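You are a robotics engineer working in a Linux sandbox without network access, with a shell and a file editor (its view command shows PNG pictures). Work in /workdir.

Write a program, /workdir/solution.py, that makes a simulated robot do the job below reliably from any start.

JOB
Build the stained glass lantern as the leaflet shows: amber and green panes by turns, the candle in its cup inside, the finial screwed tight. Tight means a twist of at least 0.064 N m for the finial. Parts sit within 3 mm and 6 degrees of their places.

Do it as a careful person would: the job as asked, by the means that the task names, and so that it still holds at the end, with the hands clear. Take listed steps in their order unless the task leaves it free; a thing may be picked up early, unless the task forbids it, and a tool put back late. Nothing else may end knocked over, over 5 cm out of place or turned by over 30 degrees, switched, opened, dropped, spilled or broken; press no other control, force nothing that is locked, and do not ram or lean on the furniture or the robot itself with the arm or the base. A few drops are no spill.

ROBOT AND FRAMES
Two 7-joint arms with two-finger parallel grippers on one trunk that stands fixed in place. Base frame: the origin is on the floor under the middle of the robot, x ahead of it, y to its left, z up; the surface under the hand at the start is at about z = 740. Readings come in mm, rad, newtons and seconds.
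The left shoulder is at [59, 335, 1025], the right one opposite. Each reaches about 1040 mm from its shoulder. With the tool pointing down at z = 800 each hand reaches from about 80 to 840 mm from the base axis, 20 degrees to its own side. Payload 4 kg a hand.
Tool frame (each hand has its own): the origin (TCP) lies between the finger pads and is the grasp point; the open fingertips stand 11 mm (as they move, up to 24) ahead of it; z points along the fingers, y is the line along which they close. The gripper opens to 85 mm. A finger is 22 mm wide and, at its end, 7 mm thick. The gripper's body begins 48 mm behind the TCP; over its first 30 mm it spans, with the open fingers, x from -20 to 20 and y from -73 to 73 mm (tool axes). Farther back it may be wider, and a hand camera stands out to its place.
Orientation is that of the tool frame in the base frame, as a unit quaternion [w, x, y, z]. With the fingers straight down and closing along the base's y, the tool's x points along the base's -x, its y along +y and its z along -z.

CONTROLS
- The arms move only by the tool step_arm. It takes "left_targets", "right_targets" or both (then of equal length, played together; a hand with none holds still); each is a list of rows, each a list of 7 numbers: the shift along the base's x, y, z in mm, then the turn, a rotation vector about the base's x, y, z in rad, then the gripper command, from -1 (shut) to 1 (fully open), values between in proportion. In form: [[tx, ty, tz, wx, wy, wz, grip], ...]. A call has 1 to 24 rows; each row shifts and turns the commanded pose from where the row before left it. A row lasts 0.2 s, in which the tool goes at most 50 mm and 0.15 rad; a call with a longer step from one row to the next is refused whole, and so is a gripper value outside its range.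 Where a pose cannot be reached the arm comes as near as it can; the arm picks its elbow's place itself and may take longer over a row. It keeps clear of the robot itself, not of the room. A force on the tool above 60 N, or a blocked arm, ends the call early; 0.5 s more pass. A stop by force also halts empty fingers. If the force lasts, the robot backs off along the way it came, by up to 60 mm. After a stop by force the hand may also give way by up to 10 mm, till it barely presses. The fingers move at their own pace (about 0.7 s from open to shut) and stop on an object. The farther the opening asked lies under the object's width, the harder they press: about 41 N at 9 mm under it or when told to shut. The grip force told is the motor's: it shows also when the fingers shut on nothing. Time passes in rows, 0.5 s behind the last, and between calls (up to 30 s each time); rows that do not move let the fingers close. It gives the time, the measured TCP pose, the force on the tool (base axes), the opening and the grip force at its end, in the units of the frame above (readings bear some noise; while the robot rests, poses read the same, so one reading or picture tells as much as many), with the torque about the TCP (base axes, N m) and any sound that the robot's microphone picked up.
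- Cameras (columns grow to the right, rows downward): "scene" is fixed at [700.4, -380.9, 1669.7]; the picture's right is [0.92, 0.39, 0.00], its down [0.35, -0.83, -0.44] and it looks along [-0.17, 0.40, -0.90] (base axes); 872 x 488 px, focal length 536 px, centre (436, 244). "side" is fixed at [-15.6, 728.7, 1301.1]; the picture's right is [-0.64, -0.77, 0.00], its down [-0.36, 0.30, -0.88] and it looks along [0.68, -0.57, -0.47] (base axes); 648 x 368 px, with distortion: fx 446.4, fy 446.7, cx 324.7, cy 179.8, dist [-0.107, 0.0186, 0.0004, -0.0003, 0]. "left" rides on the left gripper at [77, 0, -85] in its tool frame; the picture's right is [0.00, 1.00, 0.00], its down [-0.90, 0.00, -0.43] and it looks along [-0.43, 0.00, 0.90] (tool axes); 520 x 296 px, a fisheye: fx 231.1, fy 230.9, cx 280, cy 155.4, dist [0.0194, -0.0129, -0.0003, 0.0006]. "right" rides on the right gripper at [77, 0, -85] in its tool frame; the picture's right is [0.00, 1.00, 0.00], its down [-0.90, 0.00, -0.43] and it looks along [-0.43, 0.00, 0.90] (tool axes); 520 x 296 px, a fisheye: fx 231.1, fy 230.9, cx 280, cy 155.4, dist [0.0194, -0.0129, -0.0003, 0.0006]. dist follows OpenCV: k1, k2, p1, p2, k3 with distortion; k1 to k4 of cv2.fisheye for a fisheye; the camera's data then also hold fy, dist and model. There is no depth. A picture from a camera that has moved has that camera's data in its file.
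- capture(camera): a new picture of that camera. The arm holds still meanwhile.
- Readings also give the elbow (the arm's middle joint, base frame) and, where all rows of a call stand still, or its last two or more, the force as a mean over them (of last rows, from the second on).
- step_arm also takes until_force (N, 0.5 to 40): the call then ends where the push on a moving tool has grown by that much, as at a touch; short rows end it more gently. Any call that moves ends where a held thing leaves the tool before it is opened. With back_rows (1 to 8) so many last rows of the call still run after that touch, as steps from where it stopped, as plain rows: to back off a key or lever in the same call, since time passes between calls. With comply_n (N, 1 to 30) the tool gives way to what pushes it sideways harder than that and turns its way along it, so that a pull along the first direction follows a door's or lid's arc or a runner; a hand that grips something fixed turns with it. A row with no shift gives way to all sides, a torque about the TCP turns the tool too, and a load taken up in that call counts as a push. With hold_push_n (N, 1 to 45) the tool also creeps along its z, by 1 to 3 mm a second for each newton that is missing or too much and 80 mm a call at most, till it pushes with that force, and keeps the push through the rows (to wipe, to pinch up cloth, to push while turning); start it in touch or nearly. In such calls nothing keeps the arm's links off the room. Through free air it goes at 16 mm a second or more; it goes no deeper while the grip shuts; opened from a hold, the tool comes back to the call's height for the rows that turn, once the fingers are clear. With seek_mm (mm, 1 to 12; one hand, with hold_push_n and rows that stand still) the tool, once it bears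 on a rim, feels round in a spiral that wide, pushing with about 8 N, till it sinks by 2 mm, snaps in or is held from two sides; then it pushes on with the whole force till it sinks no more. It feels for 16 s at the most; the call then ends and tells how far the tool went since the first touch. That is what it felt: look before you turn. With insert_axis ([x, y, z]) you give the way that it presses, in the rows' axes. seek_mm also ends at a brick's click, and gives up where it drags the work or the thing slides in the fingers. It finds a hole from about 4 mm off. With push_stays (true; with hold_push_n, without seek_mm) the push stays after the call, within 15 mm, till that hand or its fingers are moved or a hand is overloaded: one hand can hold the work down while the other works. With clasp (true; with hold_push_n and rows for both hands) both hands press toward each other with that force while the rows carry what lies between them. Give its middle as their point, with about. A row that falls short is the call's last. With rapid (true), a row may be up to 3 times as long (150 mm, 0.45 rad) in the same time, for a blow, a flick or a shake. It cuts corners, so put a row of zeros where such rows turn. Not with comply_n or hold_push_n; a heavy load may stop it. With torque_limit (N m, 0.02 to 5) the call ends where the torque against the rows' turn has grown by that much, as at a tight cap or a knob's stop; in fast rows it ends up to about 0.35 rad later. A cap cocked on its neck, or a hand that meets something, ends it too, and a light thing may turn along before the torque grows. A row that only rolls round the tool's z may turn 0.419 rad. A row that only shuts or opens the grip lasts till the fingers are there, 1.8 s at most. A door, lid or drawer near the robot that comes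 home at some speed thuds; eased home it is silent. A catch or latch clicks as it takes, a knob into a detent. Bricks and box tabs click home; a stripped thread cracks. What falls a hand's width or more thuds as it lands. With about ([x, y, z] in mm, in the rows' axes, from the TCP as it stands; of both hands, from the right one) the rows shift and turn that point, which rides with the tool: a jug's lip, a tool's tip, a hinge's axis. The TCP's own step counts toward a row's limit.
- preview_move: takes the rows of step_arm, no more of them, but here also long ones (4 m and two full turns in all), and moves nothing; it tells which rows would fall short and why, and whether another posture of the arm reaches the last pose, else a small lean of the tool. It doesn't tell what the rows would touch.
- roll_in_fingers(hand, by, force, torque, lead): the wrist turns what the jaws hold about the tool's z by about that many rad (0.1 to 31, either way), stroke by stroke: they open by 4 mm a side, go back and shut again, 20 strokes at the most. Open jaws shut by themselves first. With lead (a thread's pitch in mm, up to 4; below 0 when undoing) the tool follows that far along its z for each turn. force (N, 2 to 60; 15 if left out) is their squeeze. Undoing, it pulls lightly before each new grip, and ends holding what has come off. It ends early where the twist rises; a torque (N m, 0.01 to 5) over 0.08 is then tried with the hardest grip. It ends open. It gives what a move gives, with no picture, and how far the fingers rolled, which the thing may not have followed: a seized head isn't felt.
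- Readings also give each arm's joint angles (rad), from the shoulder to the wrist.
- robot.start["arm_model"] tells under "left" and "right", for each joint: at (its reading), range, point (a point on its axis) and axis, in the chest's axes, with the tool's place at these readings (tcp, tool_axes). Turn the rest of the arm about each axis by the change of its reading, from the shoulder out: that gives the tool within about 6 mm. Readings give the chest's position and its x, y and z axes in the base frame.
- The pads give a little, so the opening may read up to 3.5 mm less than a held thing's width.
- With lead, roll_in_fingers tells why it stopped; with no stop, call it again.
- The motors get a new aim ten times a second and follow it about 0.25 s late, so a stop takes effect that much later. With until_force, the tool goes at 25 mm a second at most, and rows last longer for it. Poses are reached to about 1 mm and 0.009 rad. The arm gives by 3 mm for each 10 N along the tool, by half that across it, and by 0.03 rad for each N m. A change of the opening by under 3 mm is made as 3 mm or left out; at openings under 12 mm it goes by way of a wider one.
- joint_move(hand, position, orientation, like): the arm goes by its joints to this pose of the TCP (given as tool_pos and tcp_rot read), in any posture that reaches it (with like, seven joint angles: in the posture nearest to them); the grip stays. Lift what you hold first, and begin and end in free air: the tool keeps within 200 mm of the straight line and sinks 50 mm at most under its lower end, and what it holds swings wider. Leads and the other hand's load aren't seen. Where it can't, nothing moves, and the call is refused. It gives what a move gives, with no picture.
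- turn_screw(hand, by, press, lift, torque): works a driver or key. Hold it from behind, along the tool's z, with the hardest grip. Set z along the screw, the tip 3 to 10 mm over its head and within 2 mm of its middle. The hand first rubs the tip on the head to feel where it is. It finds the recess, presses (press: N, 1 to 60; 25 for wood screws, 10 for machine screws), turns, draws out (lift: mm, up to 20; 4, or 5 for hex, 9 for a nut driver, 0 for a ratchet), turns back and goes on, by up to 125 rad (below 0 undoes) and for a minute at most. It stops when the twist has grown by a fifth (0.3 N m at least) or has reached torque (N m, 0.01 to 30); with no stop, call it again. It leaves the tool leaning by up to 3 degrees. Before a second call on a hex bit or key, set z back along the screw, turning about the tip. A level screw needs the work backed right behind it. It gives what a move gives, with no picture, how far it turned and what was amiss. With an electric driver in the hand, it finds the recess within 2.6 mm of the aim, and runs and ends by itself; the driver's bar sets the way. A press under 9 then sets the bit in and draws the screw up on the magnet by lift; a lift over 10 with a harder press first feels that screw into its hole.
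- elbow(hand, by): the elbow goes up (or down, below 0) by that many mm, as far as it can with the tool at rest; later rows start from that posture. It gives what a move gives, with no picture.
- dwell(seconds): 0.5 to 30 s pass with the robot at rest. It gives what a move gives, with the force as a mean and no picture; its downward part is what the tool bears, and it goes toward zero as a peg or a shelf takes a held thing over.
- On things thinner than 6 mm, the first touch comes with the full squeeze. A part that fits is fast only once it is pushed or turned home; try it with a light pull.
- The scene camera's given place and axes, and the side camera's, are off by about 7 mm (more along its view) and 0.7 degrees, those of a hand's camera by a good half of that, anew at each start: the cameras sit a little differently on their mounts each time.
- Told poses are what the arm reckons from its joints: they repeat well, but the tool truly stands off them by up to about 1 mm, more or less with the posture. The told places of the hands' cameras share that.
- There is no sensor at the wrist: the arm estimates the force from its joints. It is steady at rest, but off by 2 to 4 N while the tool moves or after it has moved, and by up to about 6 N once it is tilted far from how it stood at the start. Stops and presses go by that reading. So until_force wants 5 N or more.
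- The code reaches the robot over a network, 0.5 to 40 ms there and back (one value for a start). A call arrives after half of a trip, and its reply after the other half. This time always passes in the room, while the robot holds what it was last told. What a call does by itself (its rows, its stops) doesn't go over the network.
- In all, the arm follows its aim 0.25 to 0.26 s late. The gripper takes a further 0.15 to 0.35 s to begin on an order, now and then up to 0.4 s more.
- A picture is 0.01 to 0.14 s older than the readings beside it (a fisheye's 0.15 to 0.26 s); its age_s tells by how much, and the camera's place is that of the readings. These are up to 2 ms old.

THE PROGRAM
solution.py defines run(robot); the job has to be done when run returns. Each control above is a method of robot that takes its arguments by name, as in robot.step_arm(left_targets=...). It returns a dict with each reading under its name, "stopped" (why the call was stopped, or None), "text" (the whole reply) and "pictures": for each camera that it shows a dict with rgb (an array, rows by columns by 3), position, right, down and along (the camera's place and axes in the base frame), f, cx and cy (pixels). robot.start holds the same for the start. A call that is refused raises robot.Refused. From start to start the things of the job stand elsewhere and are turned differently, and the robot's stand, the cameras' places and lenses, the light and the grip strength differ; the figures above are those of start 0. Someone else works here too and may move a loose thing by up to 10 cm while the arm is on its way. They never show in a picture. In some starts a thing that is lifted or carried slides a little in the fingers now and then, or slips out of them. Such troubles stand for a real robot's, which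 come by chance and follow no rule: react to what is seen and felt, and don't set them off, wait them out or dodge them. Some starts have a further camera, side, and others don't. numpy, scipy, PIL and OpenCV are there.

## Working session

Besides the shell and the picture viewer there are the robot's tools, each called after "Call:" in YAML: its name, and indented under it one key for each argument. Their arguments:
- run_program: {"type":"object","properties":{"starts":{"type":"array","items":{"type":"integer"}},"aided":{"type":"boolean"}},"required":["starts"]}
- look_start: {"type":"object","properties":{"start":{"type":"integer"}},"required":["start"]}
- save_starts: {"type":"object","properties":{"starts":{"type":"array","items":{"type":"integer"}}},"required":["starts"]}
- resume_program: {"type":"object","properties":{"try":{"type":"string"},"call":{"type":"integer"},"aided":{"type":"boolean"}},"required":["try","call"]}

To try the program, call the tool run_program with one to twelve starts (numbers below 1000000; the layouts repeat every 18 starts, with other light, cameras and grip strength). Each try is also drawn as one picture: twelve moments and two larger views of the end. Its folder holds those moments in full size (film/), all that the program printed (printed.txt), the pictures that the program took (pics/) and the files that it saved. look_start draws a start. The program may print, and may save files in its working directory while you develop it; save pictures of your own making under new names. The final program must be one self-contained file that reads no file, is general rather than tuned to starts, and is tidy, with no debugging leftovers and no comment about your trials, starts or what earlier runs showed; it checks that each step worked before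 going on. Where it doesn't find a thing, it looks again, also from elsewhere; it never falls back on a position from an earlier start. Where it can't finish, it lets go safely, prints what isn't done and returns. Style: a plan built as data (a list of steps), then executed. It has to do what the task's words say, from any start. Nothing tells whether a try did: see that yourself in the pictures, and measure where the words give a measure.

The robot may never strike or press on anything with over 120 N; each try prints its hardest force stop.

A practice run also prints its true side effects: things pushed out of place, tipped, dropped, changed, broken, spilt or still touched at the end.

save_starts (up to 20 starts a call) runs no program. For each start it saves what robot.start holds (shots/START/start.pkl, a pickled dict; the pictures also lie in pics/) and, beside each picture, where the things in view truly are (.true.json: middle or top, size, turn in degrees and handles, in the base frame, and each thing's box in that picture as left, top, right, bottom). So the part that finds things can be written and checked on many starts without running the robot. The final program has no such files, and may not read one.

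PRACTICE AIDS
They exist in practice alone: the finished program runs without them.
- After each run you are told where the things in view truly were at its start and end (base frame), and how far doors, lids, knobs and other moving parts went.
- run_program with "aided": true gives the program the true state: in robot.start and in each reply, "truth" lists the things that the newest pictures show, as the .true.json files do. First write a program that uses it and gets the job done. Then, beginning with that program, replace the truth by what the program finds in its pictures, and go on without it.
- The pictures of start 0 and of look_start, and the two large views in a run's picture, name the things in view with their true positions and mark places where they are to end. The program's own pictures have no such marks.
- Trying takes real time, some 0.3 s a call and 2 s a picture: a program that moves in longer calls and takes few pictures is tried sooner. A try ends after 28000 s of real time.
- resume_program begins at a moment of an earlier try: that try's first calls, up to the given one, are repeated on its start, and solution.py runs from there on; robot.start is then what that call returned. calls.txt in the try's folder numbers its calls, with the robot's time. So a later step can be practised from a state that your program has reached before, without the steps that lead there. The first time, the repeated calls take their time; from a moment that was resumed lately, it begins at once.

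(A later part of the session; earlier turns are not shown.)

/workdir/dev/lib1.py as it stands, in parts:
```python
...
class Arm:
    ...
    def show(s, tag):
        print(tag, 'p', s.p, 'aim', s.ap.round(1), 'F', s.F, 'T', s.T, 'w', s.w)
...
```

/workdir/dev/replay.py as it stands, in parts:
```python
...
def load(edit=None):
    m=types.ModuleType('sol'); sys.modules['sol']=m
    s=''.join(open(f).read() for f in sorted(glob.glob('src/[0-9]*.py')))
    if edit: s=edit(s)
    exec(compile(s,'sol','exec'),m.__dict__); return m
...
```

```bash
cd /workdir && cp solution.py tmp/solution_060.py && ls runs/062_start84567/pics | wc -l && ls runs/062_start84567/pics | sed -n '95,150p' | grep png | tr '\n' ' '; echo; ls runs/062_start62345/pics | grep png | sed -n '46,70p' | tr '\n' ' '; awk '$4!="step_arm" && $2>400 && $2<720' runs/062_start84567/calls.txt | awk '{printf "%s:%s:%s ", $1,$2,substr($4,1,4)}' | cut -c1-1500
```

```text
564
1101_left.png 1104_left.png 1107_left.png 1114_left.png 111_left.png 1123_left.png 1125_left.png 1128_left.png 1131_left.png 1134_left.png 1139_left.png 1142_left.png 1145_left.png 1148_left.png 1151_left.png 1155_right.png 1160_right.png 1165_right.png 1171_right.png 1175_left.png 1178_left.png 1181_left.png 1184_left.png 1190_left.png 1192_left.png 1196_left.png 1199_left.png 1202_left.png 
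307_right.png 313_right.png 321_right.png 327_right.png 336_right.png 343_right.png 348_right.png 354_right.png 363_right.png 372_left.png 375_left.png 381_left.png 388_left.png 391_left.png 403_left.png 419_right.png 423_right.png 426_right.png 435_right.png 440_right.png 470_right.png 475_right.png 480_right.png 503_right.png 508_right.png 328:402.2:capt 331:404.8:prev 334:409.8:capt 337:413.8:capt 348:424.5:capt 349:424.7:prev 350:424.8:prev 351:424.8:prev 352:424.9:prev 353:424.9:prev 354:425.0:prev 355:425.0:prev 356:425.1:prev 357:425.1:prev 359:428.6:prev 364:433.2:capt 368:436.9:capt 371:439.5:capt 381:452.0:capt 386:457.2:capt 392:463.9:prev 393:463.9:prev 394:464.0:prev 395:464.0:prev 396:464.1:prev 397:464.1:prev 398:464.2:prev 399:464.2:prev 400:464.3:prev 401:464.4:prev 411:476.0:capt 415:479.7:capt 420:485.4:capt 423:489.3:prev 427:497.1:capt 437:511.9:prev 438:511.9:prev 442:522.5:capt 445:525.7:capt 451:532.2:capt 455:537.7:capt 463:546.3:capt 466:558.0:join 467:558.0:prev 472:565.8:capt 475:569.0:capt 482:576.3:capt 485:581.7:elbo 486:581.8:prev 489:587.8:capt 492:590.2:capt 499:598.2:capt 502:599.8:capt 505:603.8:capt 508:608.0:capt 511:612.5:capt 515:619.9:capt 518:624.4:capt 521:628.7:capt 524:632.1:capt 527:636.1:capt 531:644.3:capt 536:650.0:capt 541:655.8:capt 547:663.4:capt 551:670.7:capt 554:676.5:capt 557:681.8:capt 560:688.5:capt 563:691.4:prev 566:696.5:capt 568:697.4:capt 571:701.0:capt 574:705.1:capt 577:709.6:capt 581:717.2:capt 
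```

View /workdir/runs/062_start84567/film.png

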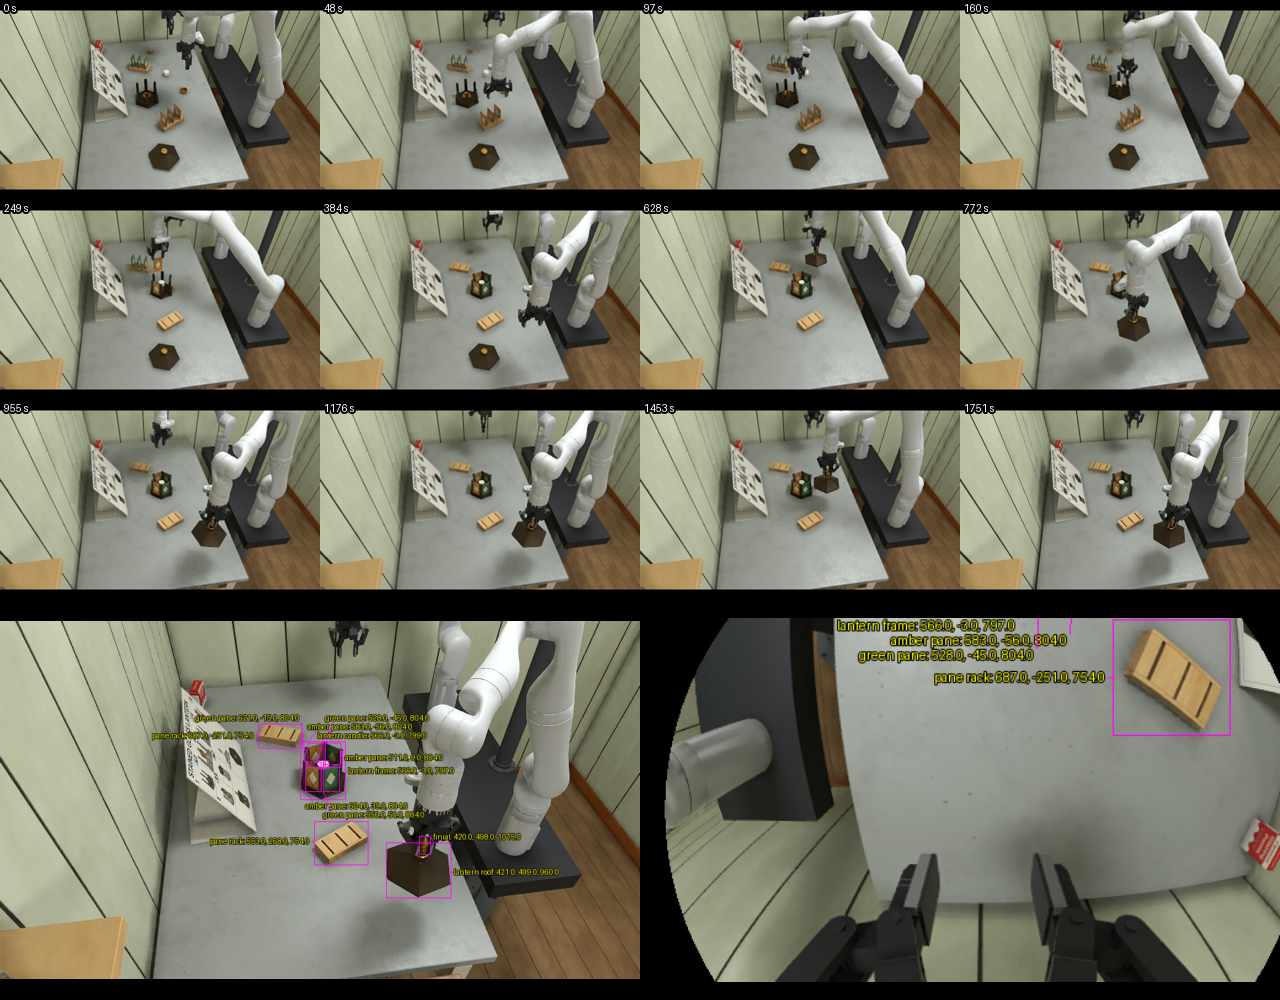

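```bash
cd /workdir && cat > tmp/pics.py <<'E'
import sys,glob,json,cv2,numpy as np
ims=[]
for n in sys.argv[2].split(','):
    f=glob.glob(f'{sys.argv[1]}/pics/{int(n):03d}_*.png')[0]; im=cv2.imread(f); im=(255*(im/255.)**.8).astype(np.uint8)
    im=cv2.resize(im,None,fx=1.3,fy=1.3,interpolation=cv2.INTER_CUBIC); cv2.putText(im,n,(5,20),0,.7,(0,255,255),2); ims.append(im)
    print(n,json.load(open(f[:-3]+'json'))['position'])
if len(ims)%2: ims.append(ims[0]*0)
cv2.imwrite('tmp/show.png',np.vstack([np.hstack(ims[k:k+2]) for k in range(0,len(ims),2)]))
E
python tmp/pics.py runs/062_start84567 482,489,492,499; sed -n '480,500p' runs/062_start84567/calls.txt | tr '\n' ';'
```

```text
480 575.6 s step_arm;481 576.3 s step_arm;482 576.3 s capture;483 577.7 s step_arm;484 580.0 s step_arm;485 581.7 s elbow;486 581.8 s preview_move;487 586.2 s step_arm;488 587.7 s step_arm;489 587.8 s capture;490 589.4 s step_arm;491 590.2 s step_arm;492 590.2 s capture;493 591.8 s step_arm;494 593.3 s step_arm;495 594.8 s step_arm;496 596.4 s step_arm;497 597.4 s step_arm;498 598.1 s step_arm;499 598.2 s capture;500 599.0 s step_arm;Traceback (most recent call last):
  File "/workdir/tmp/pics.py", line 4, in <module>
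    f=glob.glob(f'{sys.argv[1]}/pics/{int(n):03d}_*.png')[0]; im=cv2.imread(f); im=(255*(im/255.)**.8).astype(np.uint8)
      ~~~~~~~~~~~~~~~~~~~~~~~~~~~~~~~~~~~~~~~~~~~~~~~~~~~^^^
IndexError: list index out of range
```

View /workdir/tmp/show.png

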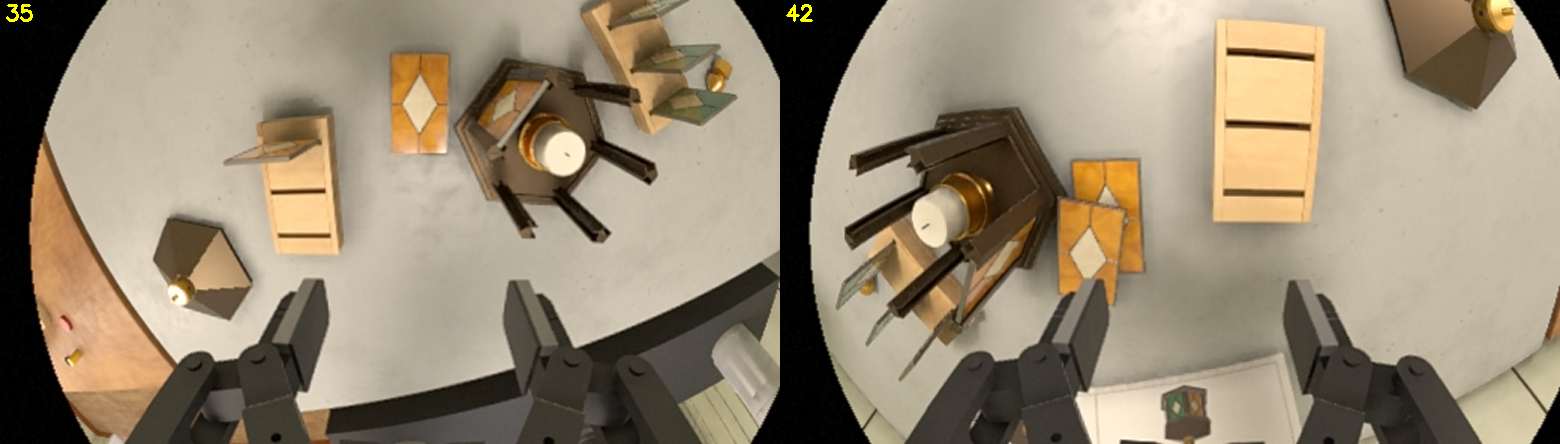

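```bash
cd /workdir && ls runs/062_start84567/pics | grep png | sort -n | awk -F_ '$1>425 && $1<505' | tr '\n' ' '; echo; ls runs/062_start62345/pics | grep png | sort -n | awk -F_ '$1>400' | tr '\n' ' '
```

```text
429_right.png 455_right.png 459_right.png 464_right.png 471_right.png 487_left.png 490_left.png 497_left.png 501_left.png 
403_left.png 419_right.png 423_right.png 426_right.png 435_right.png 440_right.png 470_right.png 475_right.png 480_right.png 503_right.png 508_right.png 513_right.png 529_right.png 534_right.png 540_right.png 571_right.png 577_right.png 582_right.png 604_right.png 609_right.png 615_right.png 629_right.png 634_right.png 640_right.png 668_right.png 673_right.png 679_right.png 701_right.png 706_right.png 711_right.png 
```

```bash
cd /workdir && cmp solution.py tmp/solution_060.py && echo same && wc -l solution.py && cat src/50_job.py
```

```text
same
1729 solution.py


# ------------------------------------------------------------------------------------------ job

GRIP = {        # the width that the fingers hold, and the height of the TCP over the upright thing's foot
    "cup": (44.0, 30.0), "candle": (37.5, 45.5), "amber": (56.0, 102.0), "green": (56.0, 102.0),
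    "roof": (32.0, 68.0), "finial": (24.5, 29.0), "frame": (14.5, 114.0),
}
APPROACH = 45.0         # from this far above a grip the hand feels its way
BEHIND = 40.0           # how far behind a thing's middle the fingers come down to push it
LOW_CARRY = 40.0        # the height over the table at which a flat pane is carried
MEETING = np.array([400, 30, TABLE_Z])      # the best place for a pane to change hands
POST_HEIGHT = 115.0
SCREWED_HOME = 64.0     # the height of the finial's foot on the roof
THREAD = 6.0            # by how much it is higher before it is turned
PITCH = 1.0
TIGHT = 0.15            # N m


def girth(thing):
    return GRIP[thing.kind][0]


def opening(thing):
    return girth(thing) + (16 if thing.kind in PANES else 21)


def grips(thing, leans=(0,)):
    """The ways to take a thing from above: a cost and the tool's pose in the thing's frame."""
    width, height = GRIP[thing.kind]
    if thing.kind == "frame":
        ways = [(0, turn_z(30 + face) @ pointing_down(53.8, side, height, yaw))
                for face in range(0, 360, 60) for side in span(30) for yaw in span(90)]
    elif thing.rest is UPRIGHT and thing.kind in PANES:
        ways = [(0, pointing_down(0, 0, height, yaw)) for yaw in (0, 180)]
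    elif thing.rest is UPRIGHT:
        ways = [(0, pointing_down(0, 0, height, yaw)) for yaw in range(0, 360, 15)]
    elif thing.kind in PANES:
        ways = [(cost + along / 4, turn_y(90) @ pointing_down(-50, 0, fingertip(width) - depth, yaw) @ shift(along))
                for along in (0, 20) for cost, depth in ((0, 2.5), (6, 0)) for yaw in (0, 180)]
    else:
        along, depth = 0.43 * thing.corners[:, 2].max(), min(thing.rest[2, 3] - 1.7, 14)
        ways = [(0, turn_y(90) @ pointing_down(-along, 0, fingertip(width) - depth, yaw)) for yaw in (0, 180)]
    return [(cost + abs(lean) / 2, leaning(pose, lean)) for cost, pose in ways for lean in leans
            if is_steep(thing.pose @ leaning(pose, lean))]


def leaning(tool, angle):
    """The tool's pose, leant about the line between the pads, and drawn back if the fingertips would dip much."""
    return tool @ shift(z=12) @ turn_y(angle) @ shift(z=-12 - max(abs(angle) - 15, 0) / 6)


def is_steep(tool):
    """Whether the hand points well downwards, and its camera is not underneath."""
    return tool[2, 2] < -0.65 and tool[2, 0] > -0.55


def slant_grip(thing):
    """The grip from 45 degrees that clears the table both while the thing lies and when it stands."""
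    over_axis = 10 - LYING[thing.kind][2, 3]
    tips = turn_y(90) @ pointing_down(-9.5, 0, over_axis, 180) @ turn_y(45)
    return tips @ shift(z=-fingertip(GRIP[thing.kind][0]))


def stood_up(pose):
    """Where a thing that lies in this pose comes to stand when it is tipped onto its foot."""
    return shift(*apply(pose, [0, 0, 23])[:2], TABLE_Z) @ turn_z(bearing(-pose[:3, 2]))


def pane_seat(face):
    return turn_z(30 + 60 * face) @ shift(56, 0, 14)


class Hands(Bench):
    """Takes things, carries them, and puts them down or into their seats."""

    def __init__(self, robot):
        super().__init__(robot)
        self.origin = self.goal = None      # the carrier and the seat that the held thing left, and is bound for

    def holder(self):
        return next((arm for arm in self.arms if arm.held), None)

    def room(self, thing, tools):
        """The least gap between the open hand in these poses and the other things. Around a standing pane
        the space between the fingers counts too, lest they catch two."""
        widths = [opening(thing)] + [0] * (thing.kind in PANES and thing.rest is UPRIGHT)
        points = np.vstack([apply(tool, hand_points(width)) for tool in tools for width in widths])
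        return gap(points, [other for other in self.things if other is not thing]).min()

    def choose_grip(self, thing, arms, ways):
        """The arm and the grip that are in reach and leave the hand the most room."""
        options = []
        for (rank, arm), (cost, grip) in itertools.product(enumerate(arms), ways):
            tool = thing.pose @ grip
            halfway = shift(*(place(self.over(arm, tool)) - place(tool)) * [0.4, 0.4, 0.5]) @ tool
            room = self.room(thing, [tool, halfway])
            _, rightmost, lowest = apply(tool, hand_points(girth(thing))).min(0)
            cost += 6 * rank - min(room, 20) + 3 * tool[0, 0] + arm.strain(tool) + max(WALL_SIDE - rightmost, 0) / 4
            if room > 1 and lowest > TABLE_Z - 1.5:
                options.append((cost, len(options), arm, grip))
        for _, _, arm, grip in sorted(options):
            tool = thing.pose @ grip
            self.make_way(arm)
            if arm.can_pass([self.over(arm, tool), shift(z=APPROACH) @ tool, tool]):
                return arm, grip
        thing.awkward = True
        raise Setback(f"no hand can get at the {thing.name}")

    def grasp(self, thing, arms, ways):
        """Shuts a hand on the thing, which is looked at afresh on the way. Returns that arm."""
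        arm, grip = self.choose_grip(thing, arms, ways)
        self.travel(arm, thing.pose @ grip)
        arm.jaws(opening(thing))
        self.locate(thing, self.look(arm))
        if (thing.pose @ grip)[2, 3] + APPROACH < arm.pose[2, 3] - 20:
            arm.move(shift(z=APPROACH) @ thing.pose @ grip, step=20)
            self.locate(thing, self.look(arm))
        self.pinch(arm, thing, thing.pose @ grip)
        off_centre = (inv(arm.pose) @ thing.pose @ grip)[1, 3]
        thing.pose = shift(*-off_centre * arm.pose[:3, 1]) @ thing.pose
        self.refit(thing, [self.look(arm)])
        self.origin, self.goal = (thing.carrier, thing.seat), None
        thing.hand_over(arm)
        arm.held = thing
        return arm

    def pinch(self, arm, thing, tool):
        """Lowers the open hand to this pose and shuts it on the thing."""
        thing.awkward = True
        arm.settle(shift(z=APPROACH) @ tool)
        if arm.feel(place(tool) - place(arm.pose), force=8) and arm.pose[2, 3] > tool[2, 3] + 4:
            raise Setback(f"the fingers met something at the {thing.name}")
        arm.jaws(girth(thing) - 12)
        if abs(arm.width - girth(thing)) > 3.5:
            arm.jaws(opening(thing))
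            thing.doubt += 0.1
            raise Setback(f"the fingers missed the {thing.name}")
        thing.awkward = False

    def lift(self, arm):
        arm.move(shift(z=32) @ arm.pose, step=10)
        if arm.pose[2, 2] > -0.93:
            arm.move(self.over(arm, pointing_down(*place(arm.pose), bearing(arm.pose[:3, 1]) - 90)))
        self.rise(arm)

    def take(self, thing, arms, leans=(0,)):
        arm = self.grasp(thing, arms, grips(thing, leans))
        self.lift(arm)
        return arm

    def has_lost(self, arm):
        return arm.width < girth(arm.held) - 6

    def look_at_load(self, arm, slides=(0, 7, 14, 21)):
        """Takes a picture and corrects the held thing's pose, for it may have slid by about one of the slides."""
        view, thing = self.look(arm), arm.held
        if self.has_lost(arm):
            raise Setback(f"the {thing.name} slipped out")
        refine(thing, [shift(z=-slide) @ thing.pose for slide in slides], in_hand, [view], self.things, 0.3)
        return view

    def release(self, arm, carrier=None, spare=12):
        """Opens the fingers. The thing then rides on the carrier."""
        thing, arm.held = arm.held, None
        thing.hand_over(carrier)
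        if carrier is None:
            thing.pose = at_rest(thing)
        arm.jaws(girth(thing) + spare)

    def let_go(self, arm, carrier=None, spare=12):
        self.release(arm, carrier, spare)
        arm.move(arm.pose @ shift(z=-30), step=12)

    def lower(self, arm, height):
        """Lowers the hand until it touches, which should be at this height. Returns how far above it stopped."""
        if not arm.feel([0, 0, height + 3 - arm.pose[2, 3]]):
            arm.feel([0, 0, -9], step=1, force=5)
        return arm.pose[2, 3] - height

    def set_down(self, arm, pose):
        """Brings the held thing to a pose on the table."""
        thing = arm.held
        self.goal = None, pose
        self.look_at_load(arm)
        tool = pose @ inv(thing.seat)
        arm.move(shift(z=min(30, arm.pose[2, 3] - tool[2, 3])) @ tool, step=20)
        if abs(self.lower(arm, tool[2, 3])) > 15:
            raise Setback(f"something is under the {thing.name}")
        arm.feel([0, 0, 1])
        self.let_go(arm, spare=20)

    def spots(self, thing, arms):
        """Free places on the table that the arms reach well, the roomiest first."""
        grid = box(range(370, 600, 20), range(-300, 480, 20), (TABLE_Z,))
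        reached = np.all([(arm.distance(grid) > 380) & (arm.leeway(grid) > 0) for arm in arms], axis=0)
        room = gap(grid, self.besides(thing)) - norm(thing.corners[:, :2], axis=1).max()
        order = np.argsort(norm(grid - thing.middle, axis=1) / 50 - np.minimum(room, 90))
        return [grid[k] for k in order if reached[k] and room[k] > 25]

    def carry_to(self, arm, poses):
        """Puts the held thing down in the first of these poses that the hand reaches with room to spare."""
        thing = arm.held
        self.make_way(arm)
        for pose in poses:
            tool = pose @ inv(thing.seat)
            if self.room(thing, [tool]) > 8 and arm.can_pass([self.over(arm, tool), tool]):
                self.travel(arm, tool)
                return self.set_down(arm, pose)
        raise Setback(f"there is no free place for the {thing.name}")

    def put_aside(self, arm, arms):
        """Stands a hanging pane in the nearest rack, and puts anything else on the table where the arms reach it."""
        thing = arm.held
        if thing.kind in PANES and thing.rest is UPRIGHT:
            rack = min(self.all("rack"), key=lambda rack: arm.distance(rack.middle))
            taken = [place(pane.seat) for pane in self.all(*PANES) if pane.carrier is rack]
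            free = [slot for slot in SLOTS if all(norm(place(slot) - other) > 20 for other in taken)]
            return self.insert(arm, rack, [(0, slot @ turn_z(flip)) for slot in free for flip in (0, 180)])
        spots = self.spots(thing, arms)[:12]
        self.carry_to(arm, (shift(*spot) @ turn_z(yaw) @ thing.rest for spot in spots for yaw in range(0, 360, 45)))

    def insert(self, arm, base, seats, deepest=0.0):
        """Lowers the held thing into one of its seats on base and lets go. seats: a cost and a pose in the
        base's frame. The TCP stops at the height deepest, from where the thing is to slide home by itself."""
        thing = arm.held

        def tool(seat):
            pose = base.pose @ seat @ inv(thing.seat)
            return at_height(pose, max(pose[2, 3], deepest))

        self.make_way(arm)
        for _, seat in sorted(seats, key=lambda entry: entry[0] + arm.strain(tool(entry[1]))):
            hover = self.over(arm, tool(seat))
            if arm.can_pass([hover, at_height(tool(seat), hover[2, 3] - 10), tool(seat)]):
                break
        else:
            raise Setback(f"the {arm.side} hand does not reach the {thing.name}'s seat")
        self.goal = base, seat
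        if thing.kind in ("roof", "finial"):    # from above, the roof hides the frame and the finial blends in
            towards_shoulder = np.sign(hover[:3, 1] @ (arm.shoulder - place(hover)))
            self.travel(arm, hover @ shift(y=190 * towards_shoulder))
            self.locate(base, self.look_at_load(arm))
        self.travel(arm, tool(seat))
        for miss in ((0, 0), (0, 0), (1.3, 0), (-1.3, 0), (0, 1.3), (0, -1.3)):
            view = self.look_at_load(arm, slides=()) if thing.kind == "finial" else self.look_at_load(arm)
            if thing.kind != "roof":
                self.locate(base, view)
            aim = tool(seat) @ shift(*miss)
            above = self.over(arm, aim)[2, 3] - 10
            arm.settle(at_height(aim, above))
            if aim[2, 3] < deepest + 1:
                arm.feel([0, 0, deepest - arm.pose[2, 3]])
                short = arm.pose[2, 3] - deepest
            else:
                short = self.lower(arm, aim[2, 3])
            if short < 3.5:
                arm.feel([0, 0, 1])
                self.let_go(arm, base, spare=8 if thing.kind in PANES else 12)
                thing.seat = seat
                return
            arm.move(at_height(arm.pose, above), step=10)
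        raise Setback(f"the {thing.name} does not go into its seat")

    def confirm(self, thing):
        """Checks that a thing sits in its seat, from other sides too if need be; else finds where it is."""
        for view in self.views_of(thing.middle, 180):
            proud = self.stands_proud(thing, [view])
            if proud is not None and proud < 4:
                return
            if proud is not None and thing.kind in PANES:
                self.press_home(thing, view.arm)
        self.track_down(thing, [(thing.carrier, thing.seat)])
        raise Setback(f"the {thing.name} is not seen down in its seat")

    def press_home(self, pane, arm):
        tool = pointing_down(*apply(pane.pose, [0, 0, 100 + fingertip(0)]), bearing(arm.pose[:3, 1]) - 90)
        self.travel(arm, shift(z=APPROACH) @ tool)
        arm.jaws(0)
        arm.feel([0, 0, tool[2, 3] - arm.pose[2, 3]], force=8)
        self.rise(arm)
        arm.jaws(70)

    def recover(self):
        """Gets the hands clear after a Setback, and finds what may have slipped out of them."""
        for arm in self.arms:
            arm.rest()
            thing = arm.held
            if thing and thing.kind == "frame":
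                self.let_go(arm, spare=21)
                self.find(thing)
            elif thing and self.has_lost(arm):
                self.release(arm)
                self.track_down(thing, [home for home in (self.goal, self.origin) if home])
            if not (arm.held and thing.kind in PANES and thing.rest is not UPRIGHT):
                self.rise(arm)

    def put_down(self):
        arm = self.holder()
        if arm:
            self.put_aside(arm, [arm])

    def clear_hands(self):
        for arm in self.arms:
            self.park(arm)


class Job(Hands):
    """The steps of the plan. Each may be begun again after a Setback, in whatever state that left."""

    def __init__(self, robot):
        super().__init__(robot)
        self.screwed = 0.0      # rad by which the finial has been turned onto its stud

    def fetch_frame(self, arms=None, radius=605, least_x=0):
        """Slides the frame round the other things till it is within this radius of the arms' shoulders,
        and at least this far ahead."""
< truncated lines 321-385 >
...der() or self.take(thing, [arm], leans=(0, -15, 15)), poses)

    def stand_up(self, thing):
        """Stands a lying thing on its foot, by taking it at a slant and leaning the hand over the other way."""
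        arm = self.holder()
        if not arm or arm.pose[2, 2] < -0.85:
            if thing.rest is UPRIGHT:
                return
            for _ in range(3):
                if not self.holder():
                    self.make_way(self.left)
                    if self.can_tip(thing, thing.pose):
                        break
                self.lay_for_tipping(thing)
            arm = self.grasp(thing, [self.left], [(0, slant_grip(thing))])
        pose = stood_up(self.origin[1])
        arm.move(at_height(arm.pose, (pose @ inv(thing.seat))[2, 3] + APPROACH + 10), step=10)
        arm.move(shift(z=APPROACH + 10) @ pose @ inv(thing.seat))
        self.set_down(arm, pose)
        self.locate(thing, self.look(arm))

    def way_out(self, thing):
        """The level shift that gives a thing the most room, and tips a pane over that is on its edge."""
        others, (_, half, length) = self.besides(thing), thing.corners.max(0)
        rim = apply(thing.pose, box((0,), (-half, 0, half), np.linspace(0, length, 5)))
        ways = rings(24, *((reach, 0) for reach in range(0, 151, 10))).reshape(-1, 24, 3)
        room = gap((ways[..., None, :] + rim).reshape(-1, 3), others).reshape(-1, 24, len(rim)).min(2)
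        leeway = np.max([arm.leeway(thing.middle + ways) for arm in self.arms], axis=0)
        free = np.logical_and.accumulate((room > min(room[0, 0] - 2, 3)) & (leeway > min(leeway[0, 0] - 1, -40)))
        worth = np.minimum(room, 60) + np.minimum(leeway, 0) / 4 - norm(ways, axis=2) / 10
        across, sideways, along = np.moveaxis(ways @ thing.pose[:3, :3], 2, 0)
        if thing.kind not in PANES:     # the fingers need room behind it, and it should not roll
            free[1:] &= gap(thing.middle - BEHIND / 10 * ways[1], others) > 14
            worth += (along / 10 - np.abs(sideways) / 2) * (thing.rest is not UPRIGHT)
        elif thing.rest is ON_EDGE:
            worth += np.minimum(np.abs(across), 50)
        elif thing.rest is UPRIGHT:     # it is pushed at its edge
            worth -= 2 * np.abs(across)
        else:                           # down its own slope the fingers would slip
            worth -= (1 + self.setbacks) * np.maximum(across, 0)
        return ways[free][worth[free].argmax()]

    def draw_out(self, thing):
        """Slides a thing into the open with the shut fingers. They press on a lying pane, and push anything else."""
        way, others = self.way_out(thing), self.besides(thing)
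        arm, options = self.by_distance(thing.middle + way / 2)[0], []
        ahead, pressed = way / max(norm(way), 1), thing.kind in PANES and thing.rest is not UPRIGHT
        if pressed:
            spots = apply(thing.pose, box((2,), (28,) if thing.rest is ON_EDGE else (-14, 0, 14), range(14, 87, 18)))
        elif thing.kind in PANES:
            spots, way = [thing.middle - (BEHIND + 12) * ahead], way + 24 * ahead
        else:
            spots, way = [np.append((thing.middle - BEHIND * ahead)[:2], TABLE_Z + 4)], way + 12 * ahead
        for spot, yaw, lean in itertools.product(spots, range(0, 360, 30), (0, -30, 30)):
            tool = pointing_down(*spot, yaw) @ turn_y(lean) @ shift(9 * np.sign(lean), 0, -fingertip(0))
            room = gap(np.vstack([apply(tool, hand_points(0)) + way * part for part in (0, 0.5, 1)]), others).min()
            if room > -1:
                cost = spot[2] - 2 * min(room, 10) + abs(lean) / 2 - spot @ way / 1000 + arm.strain(tool)
                options.append((cost, len(options), tool))
        self.make_way(arm)
        for _, _, tool in sorted(options):
            if arm.can_pass([self.over(arm, tool), tool, shift(*way) @ tool]):
                break
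        else:
            raise Setback(f"no hand can get at the {thing.name}")
        self.travel(arm, tool)
        arm.jaws(0)
        if arm.feel(place(tool) + [0, 0, APPROACH] - place(arm.pose), step=8, force=15):
            raise Setback(f"the fingers met something over the {thing.name}")
        arm.settle(shift(z=APPROACH) @ tool)
        if pressed:
            self.lower(arm, tool[2, 3])
            arm.play(arm.rows([shift(*way) @ arm.pose], step=6), hold_push_n=8, insert_axis=[0, 0, -1])
        elif not arm.feel([0, 0, -APPROACH]):
            arm.feel(way, force=8)
        self.rise(arm)
        arm.jaws(85)
        thing.pose, thing.awkward = shift(*way) @ at_rest(thing), False
        self.find(thing)

    def low_ways(self, arm, goal):
        """Ways on which the hand carries its flat pane low over the table to the place of a pose, clear of all else."""
        pane, others = arm.held, self.besides(arm)
        load = np.vstack([hand_points(girth(pane)), apply(pane.seat, box((0,), span(28), range(0, 101, 25)))])
        start = shift(z=max(TABLE_Z + LOW_CARRY - pane.middle[2], 0)) @ arm.pose
        level = turn_z(bearing(-goal[:3, 2])) @ LYING[pane.kind]
        end = shift(*apply(goal, [0, 0, 50])[:2], TABLE_Z + LOW_CARRY) @ level @ inv(pane.seat)
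        across = turn_z(bearing(place(end) - place(start)))[:3, 1]
        for detour, turned in itertools.product((0, 80, -80, 160, -160), (start, end)):
            via = shift(*(place(start) + place(end)) / 2 + detour * across - place(turned)) @ turned
            if 270 < via[0, 3] < max(start[0, 3], 660):
                poses = arm.waypoints([start, via, end], step=25, turn=0.3)[0][1:]
                if gap(np.vstack([apply(pose, load) for pose in poses]), others).min() > 2:
                    yield [start, via, end]

    def meeting(self, giver, taker):
        """The poses that take the giver's flat pane to a free place and tip it up, and the taker's grip there."""
        pane = giver.held
        pane.seat = min(same_pane(pane.seat), key=lambda seat: seat[0, 2] + seat[2, 0])     # the foot under the camera
        top = pointing_down(0, 0, GRIP[pane.kind][1], 180)
        spots = MEETING + box((-70, -35, 0, 35, 70), range(-160, 161, 40), (0,))
        spots = sorted(spots, key=lambda spot: 2 * norm(spot - MEETING) + norm(spot - pane.middle))
        for spot, yaw in itertools.product(spots, (90, 70, 110)):
            pose = shift(*spot) @ turn_z(yaw * giver.sign) @ turn_y(-42) @ shift(z=-50)
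            lowest = apply(pose, np.vstack([pane.corners, apply(inv(pane.seat), hand_points(85))]))[:, 2].min()
            pose = shift(z=TABLE_Z + 6 - lowest) @ pose
            give, take = pose @ inv(pane.seat), pose @ top
            if self.room(pane, [give, give @ shift(z=-40), take]) > 10:
                for way in itertools.islice(self.low_ways(giver, pose), 2):
                    if giver.can_pass([*way, give]) and taker.can_pass([self.over(taker, take), take]):
                        return [*way, give], top
        self.let_go(giver)
        pane.awkward = True
        self.fetch_frame(least_x=MEETING[0] + 125)
        raise Setback(f"there is no free place to pass the {pane.name} on")

    def pass_on(self, pane):
        """Gets a fallen pane upright: one hand takes it flat and tips it up, and the other takes it by its top.
        The hold on a flat pane is slight, so it is kept near the table."""
        if pane.rest is UPRIGHT:
            return
        giver = self.holder() or self.grasp(pane, self.by_distance(pane.middle), grips(pane, (0, -15, 15)))
        taker, self.origin = self.other(giver), None
        self.park(taker)
        way, top = self.meeting(giver, taker)
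        giver.move(*way, step=25)
        taker.move(self.over(taker, pane.pose @ top))
        taker.jaws(opening(pane))
        self.pinch(taker, pane, pane.pose @ top)
        giver.held, taker.held, pane.carrier, pane.seat = None, pane, taker, inv(top)
        giver.jaws(opening(pane))
        giver.move(giver.pose @ shift(z=-40), step=12)
        self.park(giver)
        self.lift(taker)

    def bring_out(self, thing):
        """Gets a thing into the open that cannot be taken from straight above: slides it, or takes it aslant."""
        if self.setbacks % 4 == 3:
            self.find(thing)
        if thing.kind in PANES or self.setbacks % 2 == 0 and thing.kind != "roof":
            self.draw_out(thing)
        else:
            arm = self.take(thing, self.by_distance(thing.middle), leans=(0, -15, 15, -30, 30))
            self.put_aside(arm, [arm])

    def pick(self, thing, reach, leans=(0,)):
        """Gets a thing upright into a hand that has the frame within reach, too. Returns that arm."""
        frame = self.the("frame")
        if thing.carrier is None and (thing.awkward or thing.rest is ON_EDGE):
            self.bring_out(thing)
        if thing.kind in PANES:
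            self.pass_on(thing)
        else:
            self.stand_up(thing)
        if self.holder():
            return self.holder()
        nearest, other = self.by_distance(thing.middle)
        arms = [arm for arm in (nearest, other) if arm.distance(frame.middle) < reach + 10
                and (arm is nearest or arm.distance(thing.middle) < 690)]
        if not arms:
            self.fetch_frame([nearest], reach)
        return self.take(thing, arms or [nearest], leans)

    def fit_round(self, kind, height):
        """Lowers the cup or the candle into the frame, with the fingers between the posts."""
        thing, frame = self.the(kind), self.the("frame")
        if thing.carrier is not frame:
            arm = self.pick(thing, reach=675)
            own = bearing((DOWN @ thing.seat)[:3, 0])
            self.insert(arm, frame, [(0, shift(z=height) @ turn_z(yaw + own)) for yaw in range(0, 360, 60)])
        self.confirm(thing)

    def pane_for(self, colour, seat):
        """The pane that is bound for a seat. One that has fallen comes last, unless it lies across that seat."""
        frame = self.the("frame")
        panes = [pane for pane in self.all(colour)
                 if pane.carrier is not frame or norm(place(pane.seat) - place(seat)) < 10]
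        sill = apply(frame.pose @ seat, box((0,), range(-24, 25, 8), (0,)))
        return min(panes, key=lambda pane: (
            pane.carrier is not frame, pane.carrier not in self.arms, gap(sill, [pane]).min() > 3, pane.awkward,
            pane.rest is not UPRIGHT, pane.is_racked, min(arm.distance(pane.middle) for arm in self.arms)))

    def fit_pane(self, colour, face):
        """Slides a pane down the grooves of a face, as far as the fingers get before the posts."""
        frame, seat = self.the("frame"), pane_seat(face)
        pane = self.pane_for(colour, seat)
        if pane.carrier is not frame:
            arm = self.pick(pane, reach=615, leans=(0, -12, 12))
            seats = [seat, seat @ turn_z(180)]
            costs = [10 * ((seat @ inv(pane.seat))[:2, 0] @ seat[:2, 3] > 0) for seat in seats]     # camera outside
            lowest = 11 * abs(pane.seat[0, 2]) + fingertip(arm.width)
            self.insert(arm, frame, list(zip(costs, seats)), deepest=TABLE_Z + POST_HEIGHT + lowest + 1.5)
        self.confirm(pane)

    def fit_roof(self):
        roof, frame = self.the("roof"), self.the("frame")
        if roof.carrier is not frame:
            arm = self.pick(roof, reach=650, leans=(0, -12, 12))
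            self.insert(arm, frame, [(0, shift(z=107) @ turn_z(yaw)) for yaw in range(0, 360, 60)])
        self.confirm(roof)

    def twist_tight(self, arm):
        """Turns the finial between the open fingers; returns whether it no longer gives to the twist."""
        for _ in range(8):
            reply = arm.call("roll_in_fingers", by=20, force=15, torque=TIGHT, lead=PITCH)
            self.screwed += reply["fingers rolled"]
            if reply["fingers rolled"] < 0.2:
                return "torque" in (reply["stopped"] or "")
        return False

    def screw_finial(self):
        """Sets the finial on the stud and turns it till it is down and tight. If it jams sooner, undoes it."""
        finial, roof = self.the("finial"), self.the("roof")
        if finial.carrier is not roof:
            arm, self.screwed = self.pick(finial, reach=650), 0.0
            self.insert(arm, roof, [(0, shift(z=SCREWED_HOME + THREAD) @ turn_z(yaw)) for yaw in range(0, 360, 30)])
        self.confirm(finial)
        arm, grip = self.choose_grip(finial, self.by_distance(finial.middle), grips(finial))
        self.travel(arm, finial.pose @ grip)
        arm.jaws(opening(finial))
        self.locate(roof, self.look(arm))
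        arm.settle(shift(z=30) @ finial.pose @ grip)
        if arm.feel([0, 0, -30], force=8):
            raise Setback("the fingers met something at the finial")
        tight = self.twist_tight(arm)
        if tight and self.screwed < 0.6 * 2 * np.pi * THREAD / PITCH:
            arm.call("roll_in_fingers", by=-self.screwed - 3, force=40, lead=-PITCH)
            tight, self.screwed = False, 0.0
        arm.jaws(opening(finial))
        arm.move(shift(z=50) @ arm.pose, step=12)
        if not tight:
            raise Setback("the finial is not down and tight")
        finial.seat = at_height(finial.seat, SCREWED_HOME)
        self.confirm(finial)


# ----------------------------------------------------------------------------------------- plan

PLAN = [
    ("find the parts", Job.survey, ()),
    ("set the cup into the frame", Job.fit_round, ("cup", 34.0)),
    ("set the candle into the cup", Job.fit_round, ("candle", 37.0)),
    ("bring the frame within reach of both hands", Job.fetch_frame, ()),
    *((f"slide {colour} pane {number} into the frame", Job.fit_pane, (colour, face))
      for colour, faces in (("amber", (0, 2, 4)), ("green", (1, 3, 5))) for number, face in enumerate(faces, 1)),
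    ("put the roof on", Job.fit_roof, ()),
    ("screw the finial tight", Job.screw_finial, ()),
    ("take the hands away", Job.clear_hands, ()),
]
TRIES = 12


def attempt(job, action, *arguments):
    """Runs an action; returns whether it went through."""
    try:
        action(job, *arguments)
        return True
    except (Setback, job.robot.Refused) as setback:
        print("Setback:", setback)
        return False


def carry_out(job, action, arguments):
    """Tries a step again after each setback; after every third, from a fresh grip."""
    for job.setbacks in range(TRIES):
        if attempt(job, action, *arguments):
            return True
        attempt(job, Job.recover)
        if job.setbacks % 3 == 2 and not attempt(job, Job.put_down):
            attempt(job, Job.recover)
    return False


def run(robot):
    job = Job(robot)
    for number, (_, action, arguments) in enumerate(PLAN):
        if not carry_out(job, action, arguments):
            attempt(job, Job.put_down)
            attempt(job, Job.clear_hands)
            print("Not done:", "; ".join(title for title, _, _ in PLAN[number:]))
            return
    print("The lantern is built.")
```

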